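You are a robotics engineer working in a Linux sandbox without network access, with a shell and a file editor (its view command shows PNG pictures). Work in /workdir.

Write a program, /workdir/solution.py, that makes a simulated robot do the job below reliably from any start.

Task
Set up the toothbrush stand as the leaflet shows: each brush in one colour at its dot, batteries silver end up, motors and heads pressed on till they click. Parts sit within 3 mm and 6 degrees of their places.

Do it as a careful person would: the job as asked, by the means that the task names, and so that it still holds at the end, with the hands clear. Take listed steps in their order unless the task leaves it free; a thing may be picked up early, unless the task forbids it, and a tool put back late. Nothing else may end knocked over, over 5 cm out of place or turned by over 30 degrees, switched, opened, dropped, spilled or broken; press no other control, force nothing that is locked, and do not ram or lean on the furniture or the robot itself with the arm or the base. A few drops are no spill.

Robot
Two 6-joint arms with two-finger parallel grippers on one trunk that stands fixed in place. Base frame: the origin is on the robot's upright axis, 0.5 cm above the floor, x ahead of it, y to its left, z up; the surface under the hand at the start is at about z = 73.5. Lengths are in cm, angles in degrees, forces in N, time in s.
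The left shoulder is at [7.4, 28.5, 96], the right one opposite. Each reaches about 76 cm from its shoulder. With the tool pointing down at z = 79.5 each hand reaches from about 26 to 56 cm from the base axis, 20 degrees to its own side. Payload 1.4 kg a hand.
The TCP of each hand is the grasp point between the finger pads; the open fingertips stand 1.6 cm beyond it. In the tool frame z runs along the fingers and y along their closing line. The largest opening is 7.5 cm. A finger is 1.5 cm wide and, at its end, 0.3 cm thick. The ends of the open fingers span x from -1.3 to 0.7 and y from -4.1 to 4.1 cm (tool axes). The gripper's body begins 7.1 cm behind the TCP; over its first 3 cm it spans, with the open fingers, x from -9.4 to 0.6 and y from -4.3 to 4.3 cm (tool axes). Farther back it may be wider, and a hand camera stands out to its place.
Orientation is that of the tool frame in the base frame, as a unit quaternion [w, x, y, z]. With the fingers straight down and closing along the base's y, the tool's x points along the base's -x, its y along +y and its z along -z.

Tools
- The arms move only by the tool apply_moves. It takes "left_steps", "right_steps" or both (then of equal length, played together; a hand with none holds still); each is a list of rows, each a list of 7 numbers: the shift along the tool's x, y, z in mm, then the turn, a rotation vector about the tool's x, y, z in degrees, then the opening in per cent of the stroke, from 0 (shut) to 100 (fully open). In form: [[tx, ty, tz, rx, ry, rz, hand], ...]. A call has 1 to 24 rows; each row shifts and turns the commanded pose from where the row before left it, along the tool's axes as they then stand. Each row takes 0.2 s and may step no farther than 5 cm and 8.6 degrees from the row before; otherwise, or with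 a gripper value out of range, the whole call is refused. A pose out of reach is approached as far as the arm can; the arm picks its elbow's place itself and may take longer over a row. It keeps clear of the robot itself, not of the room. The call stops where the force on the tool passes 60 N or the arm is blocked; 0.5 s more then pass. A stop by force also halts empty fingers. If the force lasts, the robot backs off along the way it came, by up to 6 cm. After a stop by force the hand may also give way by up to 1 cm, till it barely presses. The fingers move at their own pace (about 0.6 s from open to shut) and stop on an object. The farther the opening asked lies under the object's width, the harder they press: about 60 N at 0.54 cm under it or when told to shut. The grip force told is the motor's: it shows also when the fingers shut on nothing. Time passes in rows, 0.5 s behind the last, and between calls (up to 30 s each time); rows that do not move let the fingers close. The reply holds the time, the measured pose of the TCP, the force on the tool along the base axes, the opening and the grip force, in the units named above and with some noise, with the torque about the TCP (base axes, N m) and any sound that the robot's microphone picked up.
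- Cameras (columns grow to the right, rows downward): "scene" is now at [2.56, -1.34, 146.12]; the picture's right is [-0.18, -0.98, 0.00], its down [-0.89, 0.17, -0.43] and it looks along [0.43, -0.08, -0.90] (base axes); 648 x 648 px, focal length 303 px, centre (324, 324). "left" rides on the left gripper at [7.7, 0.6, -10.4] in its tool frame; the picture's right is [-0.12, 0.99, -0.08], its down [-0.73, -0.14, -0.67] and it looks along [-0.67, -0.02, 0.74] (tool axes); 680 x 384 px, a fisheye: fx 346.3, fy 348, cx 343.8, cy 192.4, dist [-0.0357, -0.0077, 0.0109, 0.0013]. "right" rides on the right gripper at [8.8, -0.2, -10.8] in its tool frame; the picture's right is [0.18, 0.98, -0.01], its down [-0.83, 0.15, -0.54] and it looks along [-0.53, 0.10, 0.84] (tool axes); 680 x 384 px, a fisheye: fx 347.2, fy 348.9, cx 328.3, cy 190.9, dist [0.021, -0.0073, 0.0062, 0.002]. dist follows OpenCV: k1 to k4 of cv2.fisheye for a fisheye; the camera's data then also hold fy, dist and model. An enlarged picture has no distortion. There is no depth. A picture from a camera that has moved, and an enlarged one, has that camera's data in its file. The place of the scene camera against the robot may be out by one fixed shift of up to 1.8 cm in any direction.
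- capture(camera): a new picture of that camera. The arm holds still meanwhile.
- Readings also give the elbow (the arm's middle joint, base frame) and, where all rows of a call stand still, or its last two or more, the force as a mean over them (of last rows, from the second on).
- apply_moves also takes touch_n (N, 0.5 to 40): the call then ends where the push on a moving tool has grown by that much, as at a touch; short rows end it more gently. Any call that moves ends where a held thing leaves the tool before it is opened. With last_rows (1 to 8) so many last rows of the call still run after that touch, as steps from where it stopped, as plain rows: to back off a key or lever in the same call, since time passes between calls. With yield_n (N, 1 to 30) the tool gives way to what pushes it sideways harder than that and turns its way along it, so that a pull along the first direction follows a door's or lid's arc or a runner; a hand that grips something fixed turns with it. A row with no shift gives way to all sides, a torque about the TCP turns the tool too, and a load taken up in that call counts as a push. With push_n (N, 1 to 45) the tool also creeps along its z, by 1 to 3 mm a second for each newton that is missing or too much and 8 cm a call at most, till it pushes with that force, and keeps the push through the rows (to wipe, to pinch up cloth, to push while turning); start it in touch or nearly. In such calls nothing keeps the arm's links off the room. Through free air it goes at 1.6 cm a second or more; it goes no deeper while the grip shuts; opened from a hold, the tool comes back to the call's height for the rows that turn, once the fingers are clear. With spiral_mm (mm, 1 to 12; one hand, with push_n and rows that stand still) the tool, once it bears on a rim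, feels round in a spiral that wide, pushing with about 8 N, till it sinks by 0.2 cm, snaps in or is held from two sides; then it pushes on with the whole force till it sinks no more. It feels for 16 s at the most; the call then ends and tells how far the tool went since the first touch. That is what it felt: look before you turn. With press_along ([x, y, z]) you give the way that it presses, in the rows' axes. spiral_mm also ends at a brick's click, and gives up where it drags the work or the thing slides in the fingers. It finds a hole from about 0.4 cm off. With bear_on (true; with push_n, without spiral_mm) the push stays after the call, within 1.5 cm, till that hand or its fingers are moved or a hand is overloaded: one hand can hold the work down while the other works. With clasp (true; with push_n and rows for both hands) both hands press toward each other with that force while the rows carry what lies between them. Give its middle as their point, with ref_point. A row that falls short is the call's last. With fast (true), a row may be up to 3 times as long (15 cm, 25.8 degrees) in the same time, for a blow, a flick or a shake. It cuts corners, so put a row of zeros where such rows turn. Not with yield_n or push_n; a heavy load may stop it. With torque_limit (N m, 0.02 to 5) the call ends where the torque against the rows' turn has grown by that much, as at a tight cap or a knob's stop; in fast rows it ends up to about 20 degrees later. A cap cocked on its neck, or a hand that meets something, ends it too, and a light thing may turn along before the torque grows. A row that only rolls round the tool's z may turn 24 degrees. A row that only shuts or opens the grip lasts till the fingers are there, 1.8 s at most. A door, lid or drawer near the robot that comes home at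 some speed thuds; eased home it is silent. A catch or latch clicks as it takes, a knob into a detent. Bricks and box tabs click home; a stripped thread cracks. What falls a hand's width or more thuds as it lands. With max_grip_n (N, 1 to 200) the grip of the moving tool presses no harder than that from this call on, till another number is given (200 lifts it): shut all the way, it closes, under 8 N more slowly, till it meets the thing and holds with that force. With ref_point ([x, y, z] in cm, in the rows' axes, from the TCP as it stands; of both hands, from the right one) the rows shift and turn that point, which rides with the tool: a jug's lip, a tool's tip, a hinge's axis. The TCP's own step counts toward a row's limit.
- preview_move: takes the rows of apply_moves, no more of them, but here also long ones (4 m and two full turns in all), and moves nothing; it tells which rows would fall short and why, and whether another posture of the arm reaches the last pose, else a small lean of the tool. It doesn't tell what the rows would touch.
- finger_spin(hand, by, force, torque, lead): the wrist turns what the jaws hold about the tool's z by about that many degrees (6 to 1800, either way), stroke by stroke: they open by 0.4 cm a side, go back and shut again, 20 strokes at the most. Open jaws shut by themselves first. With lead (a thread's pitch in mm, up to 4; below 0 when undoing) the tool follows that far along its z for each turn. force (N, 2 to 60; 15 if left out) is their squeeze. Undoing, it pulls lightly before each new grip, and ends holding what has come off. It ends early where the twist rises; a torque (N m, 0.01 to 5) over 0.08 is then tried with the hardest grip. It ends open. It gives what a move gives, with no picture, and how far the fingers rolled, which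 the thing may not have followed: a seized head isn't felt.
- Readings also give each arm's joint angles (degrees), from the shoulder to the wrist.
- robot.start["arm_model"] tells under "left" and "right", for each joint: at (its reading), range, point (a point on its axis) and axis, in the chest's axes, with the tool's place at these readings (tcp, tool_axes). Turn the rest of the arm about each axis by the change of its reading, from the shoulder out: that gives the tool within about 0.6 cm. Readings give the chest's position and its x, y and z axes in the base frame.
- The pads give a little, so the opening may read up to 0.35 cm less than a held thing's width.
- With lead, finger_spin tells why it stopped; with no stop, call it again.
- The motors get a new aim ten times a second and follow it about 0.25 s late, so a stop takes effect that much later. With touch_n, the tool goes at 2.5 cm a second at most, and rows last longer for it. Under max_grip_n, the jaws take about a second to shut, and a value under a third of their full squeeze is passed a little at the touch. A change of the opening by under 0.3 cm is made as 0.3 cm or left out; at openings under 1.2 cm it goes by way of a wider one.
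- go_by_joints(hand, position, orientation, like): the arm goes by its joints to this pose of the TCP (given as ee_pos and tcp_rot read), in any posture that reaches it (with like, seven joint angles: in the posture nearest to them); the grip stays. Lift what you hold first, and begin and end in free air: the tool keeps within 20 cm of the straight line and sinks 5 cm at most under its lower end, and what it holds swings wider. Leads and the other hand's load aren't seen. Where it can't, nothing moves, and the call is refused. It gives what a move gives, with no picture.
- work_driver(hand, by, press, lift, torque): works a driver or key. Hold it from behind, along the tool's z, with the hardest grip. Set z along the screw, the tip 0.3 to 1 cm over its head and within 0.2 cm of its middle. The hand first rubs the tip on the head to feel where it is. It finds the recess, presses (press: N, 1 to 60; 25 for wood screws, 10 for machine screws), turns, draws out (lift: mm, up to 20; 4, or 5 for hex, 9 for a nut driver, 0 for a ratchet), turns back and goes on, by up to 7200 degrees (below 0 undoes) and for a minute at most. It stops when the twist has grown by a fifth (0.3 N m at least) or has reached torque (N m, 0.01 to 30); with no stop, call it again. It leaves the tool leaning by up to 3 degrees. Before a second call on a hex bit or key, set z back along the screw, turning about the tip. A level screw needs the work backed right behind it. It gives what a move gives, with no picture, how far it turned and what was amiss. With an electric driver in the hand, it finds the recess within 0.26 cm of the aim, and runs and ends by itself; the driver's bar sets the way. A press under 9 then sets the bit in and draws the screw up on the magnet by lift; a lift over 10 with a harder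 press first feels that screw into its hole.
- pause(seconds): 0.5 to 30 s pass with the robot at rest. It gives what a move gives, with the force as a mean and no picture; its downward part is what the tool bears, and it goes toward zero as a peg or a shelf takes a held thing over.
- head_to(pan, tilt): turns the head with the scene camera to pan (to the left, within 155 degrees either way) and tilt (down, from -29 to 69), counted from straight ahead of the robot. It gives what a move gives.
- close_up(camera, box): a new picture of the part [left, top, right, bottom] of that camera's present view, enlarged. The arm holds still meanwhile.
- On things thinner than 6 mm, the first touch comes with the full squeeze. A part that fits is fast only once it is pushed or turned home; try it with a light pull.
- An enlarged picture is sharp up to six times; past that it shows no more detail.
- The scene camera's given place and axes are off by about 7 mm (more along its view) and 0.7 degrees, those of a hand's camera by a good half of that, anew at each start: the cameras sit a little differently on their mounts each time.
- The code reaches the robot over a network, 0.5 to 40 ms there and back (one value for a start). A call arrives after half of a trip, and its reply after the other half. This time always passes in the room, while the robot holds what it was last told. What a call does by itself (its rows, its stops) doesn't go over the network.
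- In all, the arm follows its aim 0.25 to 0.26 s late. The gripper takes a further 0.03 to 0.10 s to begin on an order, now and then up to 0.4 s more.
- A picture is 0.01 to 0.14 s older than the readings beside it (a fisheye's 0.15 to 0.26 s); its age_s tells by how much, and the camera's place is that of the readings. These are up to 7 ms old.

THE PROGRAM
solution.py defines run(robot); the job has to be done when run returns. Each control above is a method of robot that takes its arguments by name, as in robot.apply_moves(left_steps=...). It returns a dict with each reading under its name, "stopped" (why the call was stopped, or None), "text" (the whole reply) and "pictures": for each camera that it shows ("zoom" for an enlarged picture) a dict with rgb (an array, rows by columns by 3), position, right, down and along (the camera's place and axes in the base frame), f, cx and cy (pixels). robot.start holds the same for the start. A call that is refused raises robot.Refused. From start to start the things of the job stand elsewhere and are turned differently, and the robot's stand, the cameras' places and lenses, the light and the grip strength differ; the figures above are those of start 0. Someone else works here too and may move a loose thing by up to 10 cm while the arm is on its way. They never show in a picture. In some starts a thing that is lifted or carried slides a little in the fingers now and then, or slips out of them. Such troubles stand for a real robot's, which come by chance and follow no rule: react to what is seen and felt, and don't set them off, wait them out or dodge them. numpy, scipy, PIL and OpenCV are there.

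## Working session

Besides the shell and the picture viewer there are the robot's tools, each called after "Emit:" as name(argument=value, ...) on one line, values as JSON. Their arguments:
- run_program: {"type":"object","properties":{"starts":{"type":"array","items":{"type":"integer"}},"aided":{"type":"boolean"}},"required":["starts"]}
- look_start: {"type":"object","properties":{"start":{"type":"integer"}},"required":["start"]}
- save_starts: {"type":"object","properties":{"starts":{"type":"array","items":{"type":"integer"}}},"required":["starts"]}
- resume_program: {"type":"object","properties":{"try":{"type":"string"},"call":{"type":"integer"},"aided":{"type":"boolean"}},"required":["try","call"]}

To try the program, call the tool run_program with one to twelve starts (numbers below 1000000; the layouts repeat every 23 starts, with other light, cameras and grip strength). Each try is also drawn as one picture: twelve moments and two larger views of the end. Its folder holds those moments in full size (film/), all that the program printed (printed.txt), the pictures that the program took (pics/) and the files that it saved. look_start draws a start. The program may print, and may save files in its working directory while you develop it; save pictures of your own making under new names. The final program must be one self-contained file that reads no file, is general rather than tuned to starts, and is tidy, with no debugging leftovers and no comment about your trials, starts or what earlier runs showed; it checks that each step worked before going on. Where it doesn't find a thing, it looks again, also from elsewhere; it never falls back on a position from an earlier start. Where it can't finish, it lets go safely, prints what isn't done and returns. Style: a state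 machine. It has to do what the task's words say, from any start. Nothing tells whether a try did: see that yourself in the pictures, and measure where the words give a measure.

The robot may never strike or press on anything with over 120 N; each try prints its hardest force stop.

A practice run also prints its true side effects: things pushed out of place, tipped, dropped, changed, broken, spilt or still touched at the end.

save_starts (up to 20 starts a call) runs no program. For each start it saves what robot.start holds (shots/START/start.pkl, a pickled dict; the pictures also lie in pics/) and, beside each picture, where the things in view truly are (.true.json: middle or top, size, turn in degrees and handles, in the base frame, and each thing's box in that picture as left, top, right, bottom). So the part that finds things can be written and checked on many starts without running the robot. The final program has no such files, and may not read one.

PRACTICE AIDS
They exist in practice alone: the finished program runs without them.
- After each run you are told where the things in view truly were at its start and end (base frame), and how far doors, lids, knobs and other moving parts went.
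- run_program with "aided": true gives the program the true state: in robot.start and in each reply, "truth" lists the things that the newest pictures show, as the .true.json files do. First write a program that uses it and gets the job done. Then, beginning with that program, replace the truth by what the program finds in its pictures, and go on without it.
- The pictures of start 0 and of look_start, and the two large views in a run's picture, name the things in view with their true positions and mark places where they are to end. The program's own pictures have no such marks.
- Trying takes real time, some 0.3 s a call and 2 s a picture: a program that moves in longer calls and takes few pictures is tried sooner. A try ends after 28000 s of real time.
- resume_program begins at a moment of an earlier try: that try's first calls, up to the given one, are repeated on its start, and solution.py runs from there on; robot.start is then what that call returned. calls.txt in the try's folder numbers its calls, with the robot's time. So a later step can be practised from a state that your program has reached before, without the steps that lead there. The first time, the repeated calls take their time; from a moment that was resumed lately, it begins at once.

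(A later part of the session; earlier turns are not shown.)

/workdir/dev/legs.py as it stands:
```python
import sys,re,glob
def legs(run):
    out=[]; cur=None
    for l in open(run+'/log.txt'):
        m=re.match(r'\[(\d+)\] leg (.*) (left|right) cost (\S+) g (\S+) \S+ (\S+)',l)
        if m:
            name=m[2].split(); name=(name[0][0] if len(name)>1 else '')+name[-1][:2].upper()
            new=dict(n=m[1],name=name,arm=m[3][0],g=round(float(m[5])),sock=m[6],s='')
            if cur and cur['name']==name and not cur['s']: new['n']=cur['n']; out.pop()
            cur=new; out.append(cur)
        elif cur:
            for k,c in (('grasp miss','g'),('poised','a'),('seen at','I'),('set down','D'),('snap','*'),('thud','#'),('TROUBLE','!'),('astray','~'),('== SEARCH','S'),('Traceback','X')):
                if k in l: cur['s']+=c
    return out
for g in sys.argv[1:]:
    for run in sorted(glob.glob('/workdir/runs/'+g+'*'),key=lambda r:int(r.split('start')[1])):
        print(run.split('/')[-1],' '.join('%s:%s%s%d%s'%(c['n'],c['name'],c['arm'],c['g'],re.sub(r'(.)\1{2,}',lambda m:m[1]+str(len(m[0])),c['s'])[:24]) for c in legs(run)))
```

```bash
cd /workdir && cat src/h_plan.py src/i_track.py
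```

```text
# ---------------------------------------------------------------- planning

PINCHES = ((-0.4, 0.3, 0), (-0.3, 0.7, 0.15), (-0.1, 1.1, 0.5), (0, 1.35, 2))   # tool x and z of a grip point, its cost
HOVER = 5.0
REGRASP_COST = 3.5
LONGEST_LEVER = 12.0    # with a longer one the wrist is too soft to press, and the part is taken anew


class World:
    """All that is known to be on the table."""

    def __init__(self, stand):
        self.stand, self.stand_lost, self.leaflet, self.holder = stand, False, [], []
        self.parts = [Part(kind, colour) for colour, kinds in KINDS_OF.items() for kind in kinds
                      for _ in range(3 if kind is BATTERY else 1)]
        self.marks = []     # points where the table has been seen to bear something
        self.walls = np.zeros(len(WALL_WAYS))
        self.daring = 0     # how much of the margin to the walls and the leaflet is given up, to get at a part

    def widen(self, centres, radii):
        """Notes that some balls lie clear of the walls."""
        self.walls = np.maximum(self.walls, (centres @ WALL_WAYS.T + np.reshape(radii, (-1, 1))).max(0))

    @property
    def table(self):
        return self.stand.pose[2, 3]

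    def standing(self, but=None):
        """The parts whose places are known, and that no hand holds."""
        return [p for p in self.parts if p.state not in ("missing", "held") and p is not but]

    def column(self, socket):
        """The parts that have been put on one socket, from the bottom up."""
        return sorted((p for p in self.parts if p.socket == socket and p.state in ("placed", "home")),
                      key=lambda p: p.kind.seat)

    def sockets_for(self, part):
        if part.kind is BATTERY:
            return [i for i in range(3) if [p.kind for p in self.column(i)] == [HANDLE]]
        if part.colour not in COLOURS:
            return [3 if part.kind is BEAKER else 4]
        socket = self.stand.colours.index(part.colour)
        below = [p for p in self.column(socket) if p.state == "home"]
        return [socket] if len(below) == (HANDLE, BATTERY, MOTOR, HEAD).index(part.kind) else []

    def home(self, part, socket):
        """The part's pose once it is home."""
        foot = self.stand.point([RINGS[socket][0], ROW_Y, part.kind.seat])
        for below in self.column(socket):
            if below.kind is not BATTERY and below is not part:
                foot = below.point((part.kind.seat - below.kind.seat) * UP)
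        return frame(self.stand.pose[:3, :3], foot)

    def off_home(self, part):
        """How far a part is shifted and turned from home, leaving out any spin that doesn't show."""
        home = self.home(part, part.socket)
        tilt = turn_onto(home[:3, 2], part.axis)
        spin, period = bearing(home[:3, :3].T @ tilt.T @ part.pose[:3, 0]), part.kind.period * DEG
        return np.r_[(part.pose - home)[:3, 3], rotvec(tilt)[:2], period and (spin + period / 2) % period - period / 2]

    def move_stand(self, pose):
        """Takes the stand, with all that is on it, to have been pushed to about that pose."""
        before = self.stand.pose
        self.stand.pose, self.stand_lost = frame(about(2, bearing(pose[:3, 0])), [*pose[:2, 3], self.table]), False
        for part in self.standing():
            if part.state != "loose":
                part.pose = self.stand.pose @ inv(before) @ part.pose

    def refind_stand(self, view):
        """If a view shows the stand, takes it to be there."""
        merit, found = find_stand(view)
        log('refind', merit, found and found.pose[:3, 3])  #DBG
        if merit > 10:
            found.pose[:3, 3], found.scale = view.on_level(view.project(found.pose[:3, 3]), self.table), self.stand.scale
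            Fit().loosen(found, leeway([2, 2, 1e-3], [1e-3, 1e-3, 4])).watch([view], [found]).solve(WIDE_STAGES)
            self.move_stand(found.pose)

    def space(self, other=None, but=None):
        stand, space = self.stand, Space(self.table, other, self.walls + 4 * self.daring)
        space.box(stand.pose, stand.scale * np.array([30, 9.5, PLATE_TOP]))
        for x, _, outer, top in RINGS:
            space.cylinder(frame(p=stand.point([x, ROW_Y, 0])), stand.scale * outer, stand.scale * top)
        for part in self.standing(but):
            space.part(part)
        for spot in self.holder:
            space.cylinder(frame(p=[*spot[:2], self.table]), 4, 2.2)
        for sheet in self.leaflet:
            space.box(sheet.pose @ frame(p=[8, 0, 0]), (16, sheet.scale + 1.5 - self.daring, LEAFLET_SLANT * sheet.scale + 1))
        return space

    def spots(self, part):
        """Places on the table with room to set the part down, spread over the middle."""
        grid = np.array(list(itertools.product(range(24, 62, 2), range(-42, 43, 2))), float)
        inside = (np.c_[grid, np.ones(len(grid))] @ ConvexHull(self.marks).equations.T).max(1) < -1
        points = np.c_[grid, np.full(len(grid), self.table + 1)]
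        room = self.space(but=part).distances(points, np.full(len(grid), 7.0)) + 7
        for spot in self.holder:
            room = np.minimum(room, np.linalg.norm(grid - spot[:2], axis=1) - 9)
        chosen = []
        for i in np.argsort(np.abs(grid[:, 1]) / 12 - room):
            if inside[i] and room[i] > 3 + part.kind.radius and all(norm(grid[i] - c) > 7 for c in chosen):
                chosen.append(grid[i])
        return [np.r_[c, self.table] for c in chosen[:20]]


@dataclass
class Grasps:
    """Ways to hold a part. Those of one group are the same hold, since the part looks the same from them."""
    tool: np.ndarray    # the tool's poses in the part's axes
    pinch: np.ndarray   # the grip points in the tool's axes
    width: np.ndarray
    cost: np.ndarray
    group: np.ndarray

    @classmethod
    def every(cls, part, grips):
        kind, rows, groups = part.kind, [], {}
        for (height, width, cost, spins), (x, z, price), angle in itertools.product(grips, PINCHES, range(-135, 136, 5)):
            if width < 1 and (z < 1 or abs(angle) > 45):    # on a shaft the fingertips have to stay above the shoulder
                continue
            if z > 1.2 and (part.upright or kind.radius > 1):   # the very tips are for thin parts that lie flat
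                continue
            centre = part.scale * np.array([0, -0.35 if kind is HEAD and spins == (0, 180) else 0, height])
            spins = np.array(spins or range(0, 360, 10))
            for spin, tool in zip(spins, frame(leaning(spins * DEG, angle * DEG), centre) @ frame(p=[-x, 0, -z])):
                group = groups.setdefault((height, z, angle, spin % kind.period if kind.period else 0), len(groups))
                rows.append((tool, (x, 0, z), part.scale * width, cost + price + abs(angle - 8) / 30, group))
        return cls(*map(np.array, zip(*rows)))

    @classmethod
    def like(cls, part, hold, pinch, width):
        turns = frame(about(2, np.arange(0, 360, part.kind.period or 5) * DEG))
        n = len(turns)
        return cls(turns @ inv(hold), np.tile(pinch, (n, 1)), np.full(n, width), np.zeros(n), np.zeros(n, int))

    def rate(self, arm, space, pose, lift, fine=False):
        """What it costs an arm to hold the part at a pose, and to rise from there, for each grasp."""
        T = pose @ self.tool
        q, room = arm.kin.inverse(T)
        high, room_above = arm.kin.inverse(raised(T, lift))
        room = np.minimum(room, room_above + 2 * DEG)
        ok = np.flatnonzero((room > 3 * DEG) & (np.abs(T[:, 2, 1]) < 0.4) & (np.abs(q[:, 0]) < 125 * DEG) & (T[:, 2, 2] < 0.1))
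        elbow = q[:, 2].copy()
        if fine:
            elbow[ok] = arm.joints_for(shifted(T[ok], 1.5 * UP))[:, 2]
        costs, stretch = np.full(len(T), np.inf), (34 if fine else 24) * DEG / np.maximum(elbow - arm.kin.bend, 4 * DEG)
        for width in np.unique(self.width[ok]):
            i = ok[self.width[ok] == width]
            solids, floor = space.clearances(arm, q[i], min(width + 1.0, FULL_OPENING))
            if fine:
                solids = np.minimum(solids, space.clearances(arm, q[i], width - 0.2)[0])
            near = T[i, 0, 3] < 42      # to the robot's shelf and the other hand
            if near.any():
                solids[near] = np.minimum(solids[near], space.clearances(arm, high[i[near]], min(width + 2.0, FULL_OPENING))[0])
            cost = (0.5 / np.maximum(solids, 0.05) + 0.12 / np.maximum(floor, 0.02) + (7 * DEG / room[i]) ** 2
                    + 0.6 * q[i, 4] ** 2 + 0.08 * q[i, 5] ** 2 + stretch[i] ** 3
                    + 2.5 * space.hides(apply(pose, 2.5 * UP), (T[i] @ arm.mount)[:, :3, 3]))
            costs[i] = np.where((solids > 0.1) & (floor > 0.08), cost, np.inf)
        return costs

    def best(self, costs):
        """For each grasp the least cost in its group."""
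        least = np.full(self.group.max() + 1, np.inf)
        np.minimum.at(least, self.group, costs)
        return least[self.group]


@dataclass
class Transfer:
    """One arm takes a part and sets it down: at its place on the stand if socket is given, else on the table."""
    cost: float
    part: Part
    arm: Arm
    grasp: np.ndarray       # the tool in the part's axes, when it takes the part
    pinch: np.ndarray
    width: float
    goal: np.ndarray        # the part's pose when it is set down
    socket: object
    skew: float             # how far the fingers swing a lying part round as they shut
    pecks: int = 0          # how often it has met the rim
    unsure: object = None   # the level direction in which its place was seen least well

    @property
    def start(self):
        """The tool's pose when it takes the part."""
        return self.part.swung(self.skew) @ self.grasp

    @property
    def span(self):
        """The least opening that fits around the part then."""
        return (self.width + 2.5 * abs(math.sin(self.skew))) / math.cos(self.skew)


class Planner:
    """Finds the cheapest next leg for one part. If a hand holds the part, last is the leg that is under way."""

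    def __init__(self, world, part, arms, last):
        self.world, self.part, self.skew = world, part, 0.0
        self.spaces = {arm: world.space(but=part) for arm in arms}
        for arm, space in self.spaces.items():
            space.arm(arm.other, arm.other.rest)
        self.first = self.every = Grasps.every(part, part.state == "placed" and part.kind.pressing or part.kind.grips)
        if part.state == "held":
            self.first = Grasps.like(part, last.arm.hold, last.pinch, last.width)
            self.takes = {last.arm: self.first.cost}
        else:
            for self.skew in np.radians((0,) if part.upright else (0, 20, -20, 35, -35)):
                self.takes = {arm: self.rate(self.first, arm, part.swung(self.skew), HOVER, part.state == "placed")
                              + self.first.cost for arm in arms}
                if np.isfinite(list(self.takes.values())).any():
                    break
            if last:
                turned = np.linalg.norm((part.pose @ self.first.tool - last.arm.pose)[:, :3, :3], axis=(1, 2))
                self.takes[last.arm] -= 0.8 * np.exp(-(turned / 0.3) ** 2)

    def rate(self, grasps, arm, pose, lift, fine=False):
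        costs = grasps.rate(arm, self.spaces[arm], pose, lift, fine)
        if fine and self.part.kind.tight:
            costs += 12 * np.minimum(wrist_lever(arm, pose @ grasps.tool, pose[:3, 3]) / LONGEST_LEVER, 1) ** 6
        for failed in self.part.failures:
            unlike = np.linalg.norm((pose @ grasps.tool - failed) * [1, 1, 1, 0.06], axis=(1, 2))
            costs += 2 * np.exp(-(unlike / 0.7) ** 2)
        return costs

    def transfer(self, cost, arm, i, goal, socket):
        first, part = self.first, self.part
        return Transfer(cost, part, arm, first.tool[i], first.pinch[i], first.width[i], goal, socket, self.skew)

    def legs(self, pose, socket, lift, then=0.0):
        """For each arm that can, its best way to set the part down at a pose, if what follows costs that much."""
        first, found = self.first, []
        for arm, take in self.takes.items():
            if np.isfinite(take.min() + then):
                put = self.rate(first, arm, pose, lift, socket is not None)
                costs = take + first.best(put) + then
                i = costs.argmin()
                j = np.where(first.group == first.group[i], put, np.inf).argmin()
                found.append(self.transfer(costs[i], arm, i, pose @ first.tool[j] @ inv(first.tool[i]), socket))
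        return [leg for leg in found if np.isfinite(leg.cost)]

    def rests(self, may_lie):
        """Poses in which the part can be left on the table, the upright ones first."""
        part, spots, period = self.part, self.world.spots(self.part), self.part.kind.period or 1
        poses = [frame(about(2, a * DEG), spot) for spot in spots for a in range(0, period, 45)]
        rolls = (0, 90, 180, 270) if part.kind is HEAD else (0,)
        for spot, course, roll in itertools.product(spots[:20 // len(rolls) + 3] if may_lie else (), range(0, 360, 30), rolls):
            poses.append(lying(part, spot + part.scale * part.kind.radius * UP, course * DEG, roll * DEG))
        return poses

    def amend(self):
        """The best hold on a part that is at its place, to turn it right or press it on."""
        part = self.part
        return cheapest(self.transfer(take.min(), arm, take.argmin(), part.pose, part.socket) for arm, take in self.takes.items())

    def homeward(self):
        """The leg that takes the part home or, if that is cheaper, to where it can be taken anew."""
        world, part, every = self.world, self.part, self.every
        homes = {s: shifted(world.home(part, s), part.scale * part.kind.drop * UP) for s in world.sockets_for(part)}
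        lift = part.kind.entry - part.kind.drop + 2.5
        found = [leg for socket, pose in homes.items() for leg in self.legs(pose, socket, lift)]
        detour = REGRASP_COST / min(part.kind.radius, 1)    # slim parts tip over more easily
        least = min(take.min() for take in self.takes.values())
        if homes and min([leg.cost for leg in found] + [np.inf]) > least + detour + 2:
            onward = {arm: every.cost + every.best(np.min([self.rate(every, arm, pose, lift, True) for pose in homes.values()], 0))
                      for arm in self.spaces}     # what it costs to get the part home from each hold
            for pose in self.rests(not part.upright) if np.isfinite(list(onward.values())).any() else ():
                rates = {arm: self.rate(every, arm, pose, HOVER) for arm in onward}
                then = detour + min((rates[arm] + onward[arm]).min() for arm in onward)
                onward = {arm: np.minimum(onward[arm], every.cost + every.best(rates[arm]) + then) for arm in onward}
                if least + then < min([leg.cost for leg in found] + [np.inf]):
                    found += self.legs(pose, None, HOVER, then)
        return cheapest(found)

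    def aside(self, shun=None):
        """The leg that leaves the part on the table, well away from the point to be shunned; upright if it can."""
        for may_lie in (False, True):
            poses = [pose for pose in self.rests(may_lie) if shun is None or norm(pose[:3, 3] - shun) > 16]
            leg = cheapest([leg for pose in poses for leg in self.legs(pose, None, HOVER)])
            if leg:
                return leg
        return None


def wrist_lever(arm, T, point):
    """The lever about the wrist of an upright force at a point, with the tool at T."""
    return np.linalg.norm((arm.kin.chain(arm.kin.inverse(T)[0])[2] - point)[..., :2], axis=-1)


def cheapest(legs):
    return min((leg for leg in legs if np.isfinite(leg.cost)), key=lambda leg: leg.cost, default=None)


# ------------------------------------------------ following parts close up

def trust(view, point):
    """The information that a view gives on a point. Along the line of sight there is only the apparent size to go by."""
    line = point - view.eye
    return np.linalg.inv(view.error ** 2 * np.eye(3) + 0.02 ** 2 * np.outer(line, line))


def best_fit(views, part, others, poses, information, reach, keep=2, prior=None):
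    """Fits the part from the most likely of some poses, and leaves it at the best fit. Returns its share of edges."""
    def promise(view):
        k = max(1, round(0.35 * reach / view.pixel_size(part.middle)))
        return best_shift([Outline(view, part, others, 2.0 * k, 0.8 * k)], k, k)[1]

    scores, fits = [], []
    for part.pose in poses:
        scores.append(sum(map(promise, views)) if len(poses) > keep else 0)
    for i in np.argsort(scores)[-keep:]:
        part.pose = poses[i]
        fit = Fit().loosen(part, information(part), prior)
        for view in map(copy.copy, views):
            fit.loosen(view, block_diag(trust(view, part.middle), 1e9 * np.eye(3))).watch([view], [part], others)
        fits.append((fit.solve(narrowing(views[0], part.middle, reach)).share(part), part.pose))
    share, part.pose = max(fits, key=lambda found: found[0])
    return share


def aimed(view, part, others, reach, level):
    """The part's pose, shifted by up to reach (cm) so that its outline falls on edges of the picture."""
    pixels = reach / view.pixel_size(part.middle)
    k = math.ceil(pixels / 24)
    shift = best_shift([Outline(view, part, others, 4 + k, 0.8 * k)], pixels, k)[0]
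    return slid(part, view.eye, view.rays(view.project(part.middle) + shift), level)


def track_loose(view, part, others, reach=2.4):
    """Fits a part that rests on the table to a view, within reach (cm) of where it was. Tells whether it is there."""
    def patch():
        return Patch(view, part.colour, part.point(part.kind.patch * UP), 2.1 * part.kind.length)

    def fitted(pose, doubt):
        part.pose = pose
        poses = [pose, aimed(view, part, others, reach, 10 * reach ** 2)]
        patch().lay(part, round(5 * reach))
        share = best_fit([view], part, others, [*poses, part.pose], lambda p: resting(p, 0.5, 0.25), 0.35, 3)
        if part.kind.period and reach > 1:
            turns = frame(about(2, np.arange(0, part.kind.period, 10) * DEG - part.kind.period * DEG / 2))
            share = best_fit([view], part, others, part.pose @ turns, lambda p: resting(p, 0.5, 0.25), 0.3, 6)
        return share - doubt, part.pose

    before, end_for_end = part.pose, part.swung(math.pi, part.kind.patch)
    fits = [fitted(before, 0)]
    if fits[0][0] < 0.88 and reach > 1 and not part.upright:
        fits.append(fitted(end_for_end, 0.1))
        log('ends', fits[0][0], fits[1][0] + 0.1)  #DBG
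    share, found = max(fits, key=lambda fit: fit[0])
    part.pose = found
    overlap = patch().lay(part, 2)
    part.pose = found  #DBG
    log('loose', part, overlap, share, difference(part.pose, before) / np.repeat([1, DEG], 3)); show([view], [part], others)  #DBG
    part.pose = found if share > (0.45 if overlap > 0.3 else 0.72) else before
    return part.pose is found


def pivoting(part, point, information):
    """The leeway of a part's pose, given that of its point."""
    A = np.eye(6)
    A[:3, 3:] = np.cross(np.eye(3), point - part.pose[:3, 3]).T
    return A.T @ information @ A


def track_held(views, pinch, others):
    """Finds how the part sits in the fingers of the hand that took the first view. Tells whether it is there."""
    arm, tool = views[0].arm, views[0].tool
    part, point, expected = arm.held, apply(tool, pinch), tool @ arm.hold

    def give(p):
        return pivoting(p, point, leeway([0.25, 0.1, 0.25], [1.5, 3, 1], tool[:3, :3]))

    def slipped(rolls, pitches, slides):
        return [tool @ frame(about(1, b * DEG) @ about(0, a * DEG), pinch) @ frame(p=d * arm.hold[:3, 2] - pinch) @ arm.hold
                for a, b, d in itertools.product(rolls, pitches, slides)]

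    found = [(best_fit(views, part, others, [expected], give, 0.3), part.pose)]
    if found[0][0] < 0.82:
        poses = slipped((-3.5, 0, 3.5), range(-6, 7, 3), (-0.45, 0, 0.45))
        found.append((best_fit(views, part, others, poses, give, 0.3, 3, expected) - 0.03, part.pose))
    if max(share for share, _ in found) < 0.65:
        poses = slipped((0,), range(-36, 37, 6), np.arange(-2.4, 2.5, 0.4))
        found.append((best_fit(views, part, others, poses, give, 0.5, 6) - 0.15, part.pose))
    share, pose = max(found, key=lambda f: f[0])
    log('held', part, np.array([f[0] for f in found]), difference(inv(tool) @ pose, arm.hold) / np.repeat([1, DEG], 3))  #DBG
    if share > 0.4:
        arm.hold = inv(tool) @ pose
    part.pose = tool @ arm.hold
    show(views, [part], others)  #DBG
    return share > 0.4


def track_placed(views, part, home, others):
    """Finds a part at its place, where it may stand high, turned or askew. Returns its share of edges."""
    kind, lifts = part.kind, np.arange(0, part.kind.entry + 0.3, 0.3)
    poses = [shifted(home, h * UP) for h in lifts]
    poses += [home @ frame(about(2, a * DEG)) for a in range(-kind.period // 2, kind.period // 2, 15)]
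    found = [(best_fit(views, part, others, [home], lambda p: leeway([0.08, 0.08, 0.3], [2, 2, 8]), 0.3), part.pose)]
    if found[0][0] < 0.9:
        found.append((best_fit(views, part, others, poses, lambda p: leeway([0.08, 0.08, 0.3], [2, 2, 8]), 0.3, 3) - 0.04, part.pose))
    if max(share for share, _ in found) < 0.6:
        poses = [nudged(home, np.r_[h * UP, a * DEG * heading(b * DEG)])
                 for h in lifts[1::2] for a in (7, 14, 21, 28) for b in range(0, 360, 24)]
        found.append((best_fit(views, part, others, poses, lambda p: leeway(0.4, [5, 5, 15]), 0.6, 6) - 0.12, part.pose))
    share, part.pose = max(found, key=lambda f: f[0])
    log('check', part, np.array([f[0] for f in found]), difference(part.pose, home) / np.repeat([1, DEG], 3), part.clicked)  #DBG
    show(views, [part], others)  #DBG
    return share


def track_stand(view, stand, mounted, others, reach):
    """Sets the pose of a hand's view by the stand and the parts on it, searching wider than reach (cm) if need be.
    Tells whether that worked."""
    given, bodies, pixel = view.pose, [stand, *mounted], view.pixel_size(view.focus)
    found = [(0.4, given)]
    tries = [(reach, 0, 0), (reach + 1.2, 0, 0.04), (reach + 2.2, 0, 0.08)] + [(2.4, 1, 0.12), (2.4, -1, 0.12)] * (reach >= 1)
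    for reach, sockets, doubt in tries:
        view.pose, pixels = shifted(given, sockets * stand.pitch), reach / pixel
        fit = Fit().loosen(view, leeway(0.4 * reach, 1.0 * reach)).watch([view], bodies, others)
        if reach > 0.4:
            aim_view(view, bodies, others, pixels, math.ceil(pixels / 10))
        good, count = sum(fit.solve(narrowing(view, view.focus, min(reach, 0.45))).support.values())
        log('stand', view.arm.side, good, count, difference(view.pose, given) / np.repeat([1, DEG], 3), 'wide' * bool(doubt))  #DBG
        found.append((good / max(count, 100) - doubt, view.pose))
        if found[-1][0] > (0.68 if len(tries) > 3 else 0.6) or count < 40:
            break
    view.pose = max(found, key=lambda f: f[0])[1]
    return view.pose is not given


def track_base(view, base, others):
    """Shifts a view so that it shows one part on the stand just where it is; the parts have some play there."""
    given = view.pose
    fit = Fit().loosen(view, leeway(0.1, 0.002)).watch([view], [base], [b for b in others if b is not base])
    good, count = fit.solve(narrowing(view, view.focus, 0.2, 3)).support[id(base)]
    log('base', view.eye - given[:3, 3], good, count)  #DBG
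    if good < max(70, 0.6 * count):
        view.pose, view.error = given, 0.2
```

```bash
cd /workdir && python3 dev/legs.py 028 | cut -c1-900; cat dev/lg.sh; cat dev/x.py
```

```text
028_start100 60:bHAl15g3a3I 115:rHAl10gaI 153:gHAl15g!S 180:gHAl-110gD 203:gHAl55ga3I 249:BAr10ga3I 296:BAr35ga3I 339:BAr30gaaI 375:bMOl-45ggD 405:bMOl10gaaI* 446:rMOl-45gD 472:rMOl10ga4I* 523:gMOl-75gD 546:gMOr-45ggD 575:gMOr10gaI* 609:bHEr20gaaI* 666:rHEr20gaaI* 726:gHEr20gg#!S 759:gHEr80ggaaI#!S 815:gHEr110!S 839:gHEr-90ggD 867:gHEl-55gD 892:gHEl20gaaIaaI* 967:TUr40gga3I 1027:BEr70!S 1041:BEr70~!~!~!~!~!~!~!~!~!~! 1063:BEr70ga4I
028_start101 61:bHAl10gaaI 97:rHAl10gaaI 137:gHAl10ga3I 186:BAr10g!S 211:BAr-55gaaI 249:BAr50gaaI 288:BAr15ggaaI 330:bMOr90gD 353:bMOr55gD 377:bMOl10gaaI* 423:rMOl-40gD 448:rMOl10gaI* 486:gMOl-75gD 509:gMOl-40gD 536:gMOl10gaaI* 588:bHEr15ga3I* 642:rHEr10ga5Ia5I* 748:gHEr-5!S 762:gHEr-85g4! 822:gHEr-85g4! 880:gHEr-85g4! 938:gHEr-85g4! 996:gHEr-90g4! 1054:gHEr-90g4! 1112:gHEr-90g4! 1170:gHEr-90g4! 1228:gHEr-90g4! 1286:gHEr-90g4! 1344:gHEr-95g4! 1402:gHEr-75gD 1429:gHEr-35!S 1452:gHEr-45g4! 1499:gHEr-55g4!S 1569:gHEl-45g4!
028_start102 62:bHAl10gaI 93:rHAl10ga5I 151:gHAl15gga3I 201:BAr30gga3I 252:BAr25ga3I 293:BAr30ga3I 336:bMOl80gD 361:bMOl55gD 388:bMOl10ga3I* 436:rMOl55gD 461:rMOl10gaaIa5I!S 610:gMOl10ga5Ia3I*SS
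028_start103 63:bHAl15gaI 94:rHAl20gaaI~!~! 133:rHAl19!S 143:rHAl19aaI 174:gHAr35ga4I 232:BAr15g#!S 262:BAr-90gD 284:BAr75g!S 308:BAr75!S 318:BAr75aaI 350:BAr10g!S 373:BAr10a3I 405:BAr0ga5I 461:bMOl135ggD 489:bMOl55gD 515:bMOr10gaaI* 562:rMOl130g3D 591:rMOr-40gD 615:rMOr10gaaI* 662:gMOl-40gD 687:gMOr15gaaI* 735:bHEr10g#!S 763:bHEr-100gD 787:bHEl-40gD 813:bHEr15gga3I* 874:rHEr15gaaI* 927:gHEr20ga3I* 983:TUr65gaI 1016:BEr5ga3I 1075:bHEr10 1080:TUr65g! 1099:TUr70g
028_start104 60:rHAl0gaaI 94:gHAr30g!S 121:gHAr-45ga3I 166:bHAl60g3aaI 222:BAl10gga3I 270:BAl15ggaaI 312:BAl15ga5I 369:bMOl15ggaaI* 426:rMOl-80gD 452:rMOl-40gD 476:rMOl10gaI* 519:gMOl90gD 543:gMOl55gD 568:gMOl10ga3I* 618:bHEl35g#!S 647:bHEl-75gD 674:bHEr95gD 699:bHEr95gD 723:bHEr95gD 746:bHEr95gD 769:bHEr95gD 792:bHEr95gD 816:bHEr95gD 840:bHEr95gD 864:bHEr95gD 887:bHEr95gD 911:bHEr95gD 935:bHEr95gD 959:bHEr95gD 982:bHEr95gD 1006:bHEr95gD 1029:bHEr95gD 1052:rHEr25gD 1079:rHEl10ga3I* 1122:gHEr35ga3I*
028_start105 59:bHAr30ga3I 104:rHAr25ga3I 152:gHAl20ga3I 197:BAr20g#!S 222:BAl80gga3I 275:BAl25gaI 306:BAr25ga3I 353:bMOl-40!S 367:bMOl80gD 390:bMOl55gD 414:bMOl10gga3IaaI* 482:rMOl95gD 506:rMOl55gD 531:rMOl15ga3I* 579:gMOl-40ggD 610:gMOr15ga3Ia3I* 710:bHEr35ga5! 785:bHEr35a5I!#!S 931:rHEr25gg!S 979:rHEr25aaI* 1022:gHEr20gaaI* 1072:bHEl40
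028_start106 62:bHAl10gaI 94:rHAl15gga3I 150:gHAl5g!S 171:gHAl5aaI 199:BAr25gaaI 239:BAr30ga3I 286:BAl10ga4I 331:bMOl10gg!S 361:bMOl10gaaIa3I* 423:rMOl-40gD 448:rMOl10gaI* 493:gMOl55gD 517:gMOl10ga4I* 574:bHEr40gD 604:bHEl10gaaI* 651:rHEr30ggD 682:rHEl10gaaI* 732:gHEr35ga3Ia3I* 826:TUr70ga4I 873:BEl15g!S 904:BEl-45g4! 952:BEl70g4! 983:BEl70gga3I
028_start107 64:bHAr25gaaI 102:rHAl15ggaaI 151:gHAl30gga4I 214:BAr30g3!S 250:BAr-55ga3I 296:BAl25g!S 321:BAl25aaI 348:BAr25ga4I 394:bMOl-45gD 419:bMOl15gaaI* 466:rMOl-40gD 490:rMOl15ga4IaaI* 560:gMOl110gD 584:gMOl55gD 608:gMOr10ga4IaaI* 691:bHEr35gga3I* 756:rHEr25!S 771:rHEr25g!S 805:gHEr20ga3I* 866:rHEr95gD 892:rHEr90gD 915:rHEr90gD 938:rHEr90gD 961:rHEl-45gD 986:rHEl20gaaI* 1042:TUr40gaaI 1087:BEl35gaaI
#!/bin/bash
# lg.sh RUN FROM COUNT [exclude-regex]
sed -n "/$2/,\$p" /workdir/runs/$1/log.txt | grep -v "moved before\|${4:-^zzz}" | tr -s ' ' | sed 's/\[ /[/g; s/ \]/]/g; s/\b0\.\([0-9]\)/.\1/g; s/ real=.*//' | cut -c1-170 | head -$3
import os
_start = int(os.getcwd().split('start')[-1]) if 'start' in os.getcwd() else 0
_rng = np.random.default_rng(_start)
_todo = [['handle', 'head'], ['battery', 'tube'], ['motor', 'beaker', 'STAND'], ['head', 'battery', 'STAND']][_start % 4]
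_hover, _choose = Job.hover, Job.choose


def hover(self, arm, T, height):
    if arm.held and arm.held.kind.name in _todo and self.leg.socket is not None and (_rng.random() < 0.5 or arm.held.colour not in ('red', 'blue')):
        _todo.remove(arm.held.kind.name)
        path = self.world.space(arm.other).route(arm, self.above(arm, T, height))
        if path is not None:
            path = np.vstack([np.linspace(a, b, 6) for a, b in zip([arm.posture, *path], path)])
            xy = arm.kin.forward(path)[:, :2, 3]
            gone = np.r_[0, np.cumsum(np.linalg.norm(np.diff(xy, axis=0), axis=1))]
            arm.follow(path[:1 + np.argmax(gone >= _rng.uniform(0, 0.8) * gone[-1])], 0.8, 0)
            log('INJECT drop', arm.held, arm.held.pose[:3, 3])
            arm.grip(arm.opening + 1); arm.grip(0)
            raise Trouble('injected drop')
    _hover(self, arm, T, height)


def choose(self):
    if 'STAND' in _todo and self.leg and self.leg.part.state == 'home' and _rng.random() < 0.15:
        _todo.remove('STAND')
        x = np.r_[_rng.uniform(3, 8) * heading(_rng.uniform(0, 6.3)), 0, 0, _rng.uniform(-8, 8) * DEG]
        log('INJECT stand', x)
        self.world.move_stand(nudged(self.world.stand.pose, x))
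    return _choose(self)


Job.hover, Job.choose = hover, choose
```

```bash
cd /workdir && head -c 600 runs/028_start101/log.txt; echo; grep -n "^\[\|APPROACH\|GRASP" runs/028_start101/log.txt | head -3; dev/lg.sh 028_start101 ' 588 ' 12;  echo ...; dev/lg.sh 028_start101 ' 642 ' 30
```

```text
[0] == SURVEY  t=0 real=0 MB=94/93
[23] mount left [0.91 0.9  0.91 0.91 0.9  0.92 0.91 0.91 0.89] [ 0.15  0.06 -0.21  0.   -0.05  0.02]
[42] mount right [1.   0.96 0.97 0.98 1.   0.98 1.   0.91 0.92] [-0.31 -0.25  0.43 -0.16 -0.05  0.11]
[42] == CALIBRATE  t=75 real=45 MB=112/121
[42] sight [312 329] [-0.12  0.42 -0.4  -0.69  0.42 -0.44]
[42] sight [431 483] [-0.07  0.48 -0.65 -0.91 -0.47 -0.12]
[42] sight [395 432] [ 0.24  0.28 -0.66 -1.24 -0.49 -0.06]
[42] sight [341 393] [ 0.32  0.2  -0.63 -1.18 -0.05 -0.09]
[42] sight [294 327] [ 0.07  0.29 -0.86  1.73  0.43  2.17]
[42] sight [347 371] [-0
1:[0] == SURVEY  t=0 real=0 MB=94/93
2:[23] mount left [0.91 0.9  0.91 0.91 0.9  0.92 0.91 0.91 0.89] [ 0.15  0.06 -0.21  0.   -0.05  0.02]
3:[42] mount right [1.   0.96 0.97 0.98 1.   0.98 1.   0.91 0.92] [-0.31 -0.25  0.43 -0.16 -0.05  0.11]
...
```

```bash
cd /workdir && cat dev/t40.py; python3 dev/t40.py 028_start101 580 800 'head|holder' | cut -c1-260 | head -50
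```

```text
exec(open('/workdir/dev/lib.py').read())
run,a,b,pat=sys.argv[1],int(sys.argv[2]),int(sys.argv[3]),sys.argv[4]
for e in records(glob.glob('/workdir/runs/'+run)[0]):
    if a<=e['n']<=b and e['r'] and e['r']['pictures']:
        print(e['n'],e['k'].get('camera','')[:1],' | '.join('%s %s y%s t%s %s'%(t['name'].replace(' brush',''),t['centre'],t['yaw'],t['tilt'],t['foot_top_z']) for t in e['r'].get('truth') or [] if re.search(pat,t['name']) and 'centre' in t))
587 l blue head [39.2, -38.7, 77.4] y-115.0 t0 [74.4, 80.4] | red head [38.1, -43.0, 77.4] y-122.0 t0 [74.4, 80.4] | green head [35.6, -45.8, 77.4] y-115.0 t0 [74.4, 80.4] | spares holder [35.0, -41.1, 74.7] y-132.0 t0 [73.6, 75.7]
588 r blue head [39.2, -38.7, 77.4] y-115.0 t0 [74.4, 80.4] | red head [38.1, -43.0, 77.4] y-122.0 t0 [74.4, 80.4] | green head [35.6, -45.8, 77.4] y-115.0 t0 [74.4, 80.4] | spares holder [35.0, -41.1, 74.7] y-132.0 t0 [73.6, 75.7]
593 r blue head [39.2, -38.7, 77.4] y-115.0 t0 [74.4, 80.4] | red head [38.1, -43.0, 77.4] y-122.0 t0 [74.4, 80.4] | green head [35.6, -45.8, 77.4] y-115.0 t0 [74.4, 80.4] | spares holder [35.0, -41.1, 74.7] y-132.0 t0 [73.6, 75.7]
596 r blue head [39.2, -38.7, 77.4] y-115.0 t0 [74.4, 80.4] | red head [38.1, -43.0, 77.4] y-122.0 t0 [74.4, 80.4] | green head [35.6, -45.8, 77.4] y-115.0 t0 [74.4, 80.4] | spares holder [35.0, -41.1, 74.7] y-132.0 t0 [73.6, 75.7]
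600 r blue head [39.2, -38.7, 77.4] y-115.0 t0 [74.4, 80.4] | red head [38.1, -43.0, 77.4] y-122.0 t0 [74.4, 80.4] | green head [35.6, -45.8, 77.4] y-115.0 t0 [74.4, 80.4] | spares holder [35.0, -41.1, 74.7] y-132.0 t0 [73.6, 75.7]
606 r blue head [32.2, 9.0, 94.0] y-101.0 t2 [91.0, 97.0] | red head [38.1, -43.0, 77.4] y-122.0 t0 [74.4, 80.4] | green head [35.6, -45.8, 77.4] y-115.0 t0 [74.4, 80.4]
608 l blue head [32.2, 9.0, 94.0] y-102.0 t3 [91.0, 97.0] | red head [38.1, -43.0, 77.4] y-122.0 t0 [74.4, 80.4] | green head [35.6, -45.8, 77.4] y-115.0 t0 [74.4, 80.4]
609 r blue head [32.2, 9.0, 94.0] y-102.0 t3 [91.0, 97.0] | red head [38.1, -43.0, 77.4] y-122.0 t0 [74.4, 80.4] | green head [35.6, -45.8, 77.4] y-115.0 t0 [74.4, 80.4]
610 l blue head [32.2, 9.0, 94.0] y-102.0 t3 [91.0, 97.0] | red head [38.1, -43.0, 77.4] y-122.0 t0 [74.4, 80.4] | green head [35.6, -45.8, 77.4] y-115.0 t0 [74.4, 80.4]
617 r blue head [32.0, 9.2, 90.8] y-102.0 t1 [87.8, 93.8] | red head [38.1, -43.0, 77.4] y-122.0 t0 [74.4, 80.4] | green head [35.6, -45.8, 77.4] y-115.0 t0 [74.4, 80.4]
618 l blue head [32.0, 9.2, 90.8] y-102.0 t1 [87.8, 93.8] | red head [38.1, -43.0, 77.4] y-122.0 t0 [74.4, 80.4] | green head [35.6, -45.8, 77.4] y-115.0 t0 [74.4, 80.4]
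622 r blue head [32.0, 9.1, 90.8] y-102.0 t1 [87.8, 93.8] | red head [38.1, -43.0, 77.4] y-122.0 t0 [74.4, 80.4] | green head [35.6, -45.8, 77.4] y-115.0 t0 [74.4, 80.4]
623 l blue head [32.0, 9.1, 90.8] y-102.0 t1 [87.8, 93.8] | red head [38.1, -43.0, 77.4] y-122.0 t0 [74.4, 80.4] | green head [35.6, -45.8, 77.4] y-115.0 t0 [74.4, 80.4]
626 r blue head [32.2, 9.0, 90.8] y-102.0 t1 [87.8, 93.8] | red head [38.1, -43.0, 77.4] y-122.0 t0 [74.4, 80.4] | green head [35.6, -45.8, 77.4] y-115.0 t0 [74.4, 80.4]
627 l blue head [32.2, 9.0, 90.8] y-102.0 t1 [87.8, 93.8] | red head [38.1, -43.0, 77.4] y-122.0 t0 [74.4, 80.4] | green head [35.6, -45.8, 77.4] y-115.0 t0 [74.4, 80.4]
630 r blue head [32.1, 9.0, 90.2] y-102.0 t1 [87.2, 93.2] | red head [38.1, -43.0, 77.4] y-122.0 t0 [74.4, 80.4] | green head [35.6, -45.8, 77.4] y-115.0 t0 [74.4, 80.4]
631 l blue head [32.1, 9.0, 90.2] y-102.0 t1 [87.2, 93.2] | red head [38.1, -43.0, 77.4] y-122.0 t0 [74.4, 80.4] | green head [35.6, -45.8, 77.4] y-115.0 t0 [74.4, 80.4]
641 r blue head [32.1, 9.1, 89.2] y-102.0 t2 [86.2, 92.2] | red head [38.1, -43.0, 77.4] y-122.0 t0 [74.4, 80.4] | green head [35.6, -45.8, 77.4] y-115.0 t0 [74.4, 80.4]
642 l blue head [32.1, 9.1, 89.2] y-102.0 t2 [86.2, 92.2] | red head [38.1, -43.0, 77.4] y-122.0 t0 [74.4, 80.4] | green head [35.6, -45.8, 77.4] y-115.0 t0 [74.4, 80.4]
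646 r blue head [32.1, 9.1, 89.2] y-102.0 t2 [86.2, 92.2] | red head [38.1, -43.0, 77.4] y-122.0 t0 [74.4, 80.4] | green head [35.6, -45.8, 77.4] y-115.0 t0 [74.4, 80.4] | spares holder [35.0, -41.1, 74.7] y-132.0 t0 [73.6, 75.7]
648 r blue head [32.1, 9.1, 89.2] y-102.0 t2 [86.2, 92.2] | red head [38.1, -43.0, 77.4] y-122.0 t0 [74.4, 80.4] | green head [35.6, -45.8, 77.4] y-115.0 t0 [74.4, 80.4] | spares holder [35.0, -41.1, 74.7] y-132.0 t0 [73.6, 75.7]
652 r blue head [32.1, 9.1, 89.2] y-102.0 t2 [86.2, 92.2] | red head [38.1, -43.0, 77.4] y-122.0 t0 [74.4, 80.4] | green head [35.6, -45.8, 77.4] y-115.0 t0 [74.4, 80.4] | spares holder [35.0, -41.1, 74.7] y-132.0 t0 [73.6, 75.7]
658 r blue head [32.1, 9.1, 89.2] y-102.0 t2 [86.2, 92.2] | red head [31.0, 3.9, 93.8] y-105.0 t6 [90.7, 96.9] | green head [31.9, -44.7, 75.1] y-104.0 t87 [74.1, 76.1]
660 l blue head [32.1, 9.1, 89.2] y-102.0 t2 [86.2, 92.2] | red head [31.0, 3.9, 93.8] y-104.0 t6 [90.7, 96.9] | green head [31.9, -44.7, 75.1] y-104.0 t87 [74.1, 76.1]
661 r blue head [32.1, 9.1, 89.2] y-102.0 t2 [86.2, 92.2] | red head [31.0, 3.9, 93.8] y-104.0 t6 [90.7, 96.9] | green head [31.9, -44.7, 75.1] y-104.0 t87 [74.1, 76.1]
662 l blue head [32.1, 9.1, 89.2] y-102.0 t2 [86.2, 92.2] | red head [31.0, 3.9, 93.8] y-104.0 t6 [90.7, 96.9] | green head [31.9, -44.7, 75.1] y-104.0 t87 [74.1, 76.1]
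668 r blue head [32.1, 9.0, 89.2] y-102.0 t1 [86.2, 92.2] | red head [30.9, 4.1, 91.4] y-104.0 t1 [88.4, 94.4] | green head [31.9, -44.7, 75.1] y-104.0 t87 [74.1, 76.1]
669 l blue head [32.1, 9.0, 89.2] y-102.0 t1 [86.2, 92.2] | red head [30.9, 4.1, 91.4] y-104.0 t1 [88.4, 94.4] | green head [31.9, -44.7, 75.1] y-104.0 t87 [74.1, 76.1]
674 r blue head [32.1, 9.0, 89.2] y-102.0 t1 [86.2, 92.2] | red head [31.1, 3.9, 91.4] y-104.0 t1 [88.4, 94.4] | green head [31.9, -44.7, 75.1] y-104.0 t87 [74.1, 76.1]
675 l blue head [32.1, 9.0, 89.2] y-102.0 t1 [86.2, 92.2] | red head [31.1, 3.9, 91.4] y-104.0 t1 [88.4, 94.4] | green head [31.9, -44.7, 75.1] y-104.0 t87 [74.1, 76.1]
678 r blue head [32.1, 9.0, 89.2] y-102.0 t1 [86.2, 92.2] | red head [31.0, 4.1, 91.4] y-104.0 t1 [88.4, 94.4] | green head [31.9, -44.7, 75.1] y-104.0 t87 [74.1, 76.1]
679 l blue head [32.1, 9.0, 89.2] y-102.0 t1 [86.2, 92.2] | red head [31.0, 4.1, 91.4] y-104.0 t1 [88.4, 94.4] | green head [31.9, -44.7, 75.1] y-104.0 t87 [74.1, 76.1]
682 r blue head [32.1, 9.0, 89.2] y-102.0 t1 [86.2, 92.2] | red head [31.2, 3.9, 91.4] y-104.0 t1 [88.4, 94.4] | green head [31.9, -44.7, 75.1] y-104.0 t87 [74.1, 76.1]
683 l blue head [32.1, 9.0, 89.2] y-102.0 t1 [86.2, 92.2] | red head [31.2, 3.9, 91.4] y-104.0 t1 [88.4, 94.4] | green head [31.9, -44.7, 75.1] y-104.0 t87 [74.1, 76.1]
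688 r blue head [32.1, 9.0, 89.2] y-102.0 t1 [86.2, 92.2] | red head [30.9, 4.1, 91.4] y-104.0 t1 [88.4, 94.4] | green head [31.9, -44.7, 75.1] y-104.0 t87 [74.1, 76.1]
689 l blue head [32.1, 9.0, 89.2] y-102.0 t0 [86.2, 92.2] | red head [30.9, 4.1, 91.4] y-104.0 t1 [88.4, 94.4] | green head [31.9, -44.7, 75.1] y-104.0 t87 [74.1, 76.1]
694 r blue head [32.1, 9.0, 89.2] y-102.0 t0 [86.2, 92.2] | red head [31.2, 3.7, 90.7] y-104.0 t3 [87.7, 93.7] | green head [31.9, -44.7, 75.1] y-104.0 t87 [74.1, 76.1]
695 l blue head [32.1, 9.0, 89.2] y-102.0 t0 [86.2, 92.2] | red head [31.3, 3.8, 90.7] y-104.0 t3 [87.7, 93.7] | green head [31.9, -44.7, 75.1] y-104.0 t87 [74.1, 76.1]
702 r blue head [32.1, 9.0, 89.2] y-102.0 t0 [86.2, 92.2] | red head [31.1, 4.0, 91.1] y-102.0 t0 [88.1, 94.1] | green head [31.9, -44.7, 75.1] y-104.0 t87 [74.1, 76.1]
703 l blue head [32.1, 9.0, 89.2] y-102.0 t0 [86.2, 92.2] | red head [31.1, 4.0, 91.1] y-102.0 t0 [88.1, 94.1] | green head [31.9, -44.7, 75.1] y-104.0 t87 [74.1, 76.1]
705 r blue head [32.1, 9.0, 89.2] y-102.0 t0 [86.2, 92.2] | red head [31.0, 3.9, 91.1] y-102.0 t0 [88.2, 94.1] | green head [31.9, -44.7, 75.1] y-104.0 t87 [74.1, 76.1]
706 l blue head [32.1, 9.0, 89.2] y-102.0 t0 [86.2, 92.2] | red head [31.0, 3.9, 91.1] y-102.0 t0 [88.2, 94.1] | green head [31.9, -44.7, 75.1] y-104.0 t87 [74.1, 76.1]
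712 r blue head [32.1, 9.0, 89.2] y-102.0 t0 [86.2, 92.2] | red head [31.1, 3.9, 91.2] y-101.0 t1 [88.2, 94.2] | green head [31.9, -44.7, 75.1] y-104.0 t87 [74.1, 76.1]
713 l blue head [32.1, 9.0, 89.2] y-102.0 t0 [86.2, 92.2] | red head [31.1, 3.9, 91.2] y-101.0 t1 [88.2, 94.2] | green head [31.9, -44.7, 75.1] y-104.0 t87 [74.1, 76.1]
720 r blue head [32.1, 9.0, 89.2] y-102.0 t0 [86.2, 92.2] | red head [31.0, 4.0, 91.1] y-101.0 t0 [88.1, 94.1] | green head [31.9, -44.7, 75.1] y-104.0 t87 [74.1, 76.1]
721 l blue head [32.1, 9.0, 89.2] y-102.0 t0 [86.2, 92.2] | red head [31.0, 4.0, 91.1] y-101.0 t0 [88.1, 94.1] | green head [31.9, -44.7, 75.1] y-104.0 t87 [74.1, 76.1]
727 r blue head [32.1, 9.0, 89.2] y-102.0 t0 [86.2, 92.2] | red head [31.0, 3.9, 91.1] y-101.0 t0 [88.1, 94.1] | green head [31.9, -44.7, 75.1] y-104.0 t87 [74.1, 76.1]
728 l blue head [32.1, 9.0, 89.2] y-102.0 t0 [86.2, 92.2] | red head [31.0, 3.9, 91.1] y-101.0 t0 [88.1, 94.1] | green head [31.9, -44.7, 75.1] y-104.0 t87 [74.1, 76.1]
732 r blue head [32.1, 9.0, 89.2] y-102.0 t0 [86.2, 92.2] | red head [31.0, 3.8, 90.3] y-101.0 t1 [87.2, 93.3] | green head [31.9, -44.7, 75.1] y-104.0 t87 [74.1, 76.1]
733 l blue head [32.1, 9.0, 89.2] y-102.0 t0 [86.2, 92.2] | red head [31.0, 3.8, 90.3] y-101.0 t1 [87.2, 93.3] | green head [31.9, -44.7, 75.1] y-104.0 t87 [74.1, 76.1]
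```

```bash
cd /workdir && dev/lg.sh 028_start101 '^\[642\]' 28 'stand\|base'; cat dev/raw.py; python3 dev/raw.py 3 520 028_start101:646,648,652 ; python3 dev/t40.py 028_start101 640 800 'holder' | grep holder | cut -c1-160 | head
```

```text
[642] check blue head [.93] [-.01 -0. -.06 -1.41 1.37 -.97] True
[642] == CHOOSE blue head t=972
[642] leg red head right cost 1.70 g 10.00 .30 skew .00 1 [30.95 3.78 86.26]
[642] == APPROACH red head t=972
[646] loose red head .86 .93 [.14 .17 .11 .32 -.2 -112.9]
[646] == CHOOSE red head t=982
[646] leg red head right cost 1.11 g 10.00 .30 skew .00 1 [30.95 3.78 86.26]
[646] == APPROACH red head t=982
[648] loose red head .81 .98 [-.03 .03 .07 .31 -.12 -.73]
[648] == GRASP red head t=985
[650] poise 1 [3, 4] [.03 .01] .40 fold 99.09
[651] dipped [-.07 .06 -.23] .78
[652] loose red head .82 .96 [-.01 -.09 -.02 .13 -.03 .25]
[652] grasp miss [.06 -.13 -.23] gap 4.42
[653] creep 1.82 [-.03 .39 -.09 .12 .02 0.] [.14 .39 -.01 -.06 -.08 .09]
[654] creep 0 [.02 -.04 -.54 -.51 -.01 -0.] [.12 .43 .53 .45 -.07 .09]
[654] closed 1.22 1.22 56.60
[655] == CARRY red head t=994
[660] watch 2 1.00 .66 42.00
[662] held red head [.64 .87] [-.47 .49 .03 -4.76 -5.01 -.12]
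[662] == ALIGN red head t=1005
[667] poise 4 [3, 4] [0. -.01] .65 fold 51.26
[669] held red head [.87] [.01 .01 .01 -.26 .42 -.28]
[669] poised [-.2 .17] .59 tilt [.11 -1.09]
[673] poise 4 [3, 4] [-.01 .02] .61 fold 51.25
[675] held red head [.99] [.01 -0. -.14 -.21 .83 .63]
[675] poised [.05 -.08] .75 tilt [-.24 .13]
[677] poise 2 [3, 4] [-.03 .01] .73 fold 51.35
exec(open('/workdir/dev/lib.py').read())
ims=[]
for a in sys.argv[3:]:
    run,ns=a.split(':')
    for n in ns.split(','): ims.append(at(run,int(n))[1].rgb[::-1,::-1,::-1])
tile(ims,int(sys.argv[1]),int(sys.argv[2]))
646 r spares holder [35.0, -41.1, 74.7] y-132.0 t0 [73.6, 75.7]
648 r spares holder [35.0, -41.1, 74.7] y-132.0 t0 [73.6, 75.7]
652 r spares holder [35.0, -41.1, 74.7] y-132.0 t0 [73.6, 75.7]
753 r spares holder [34.6, -41.0, 74.7] y-133.0 t0 [73.6, 75.7]
759 r spares holder [34.6, -41.0, 74.7] y-133.0 t0 [73.6, 75.7]
762 r spares holder [34.6, -41.0, 74.7] y-133.0 t0 [73.6, 75.7]
764 r spares holder [34.6, -41.0, 74.7] y-133.0 t0 [73.6, 75.7]
766 r spares holder [34.6, -41.0, 74.7] y-133.0 t0 [73.6, 75.7]
780 r spares holder [34.6, -41.0, 74.7] y-133.0 t0 [73.6, 75.7]
793 r spares holder [34.6, -41.0, 74.7] y-133.0 t0 [73.6, 75.7]
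```

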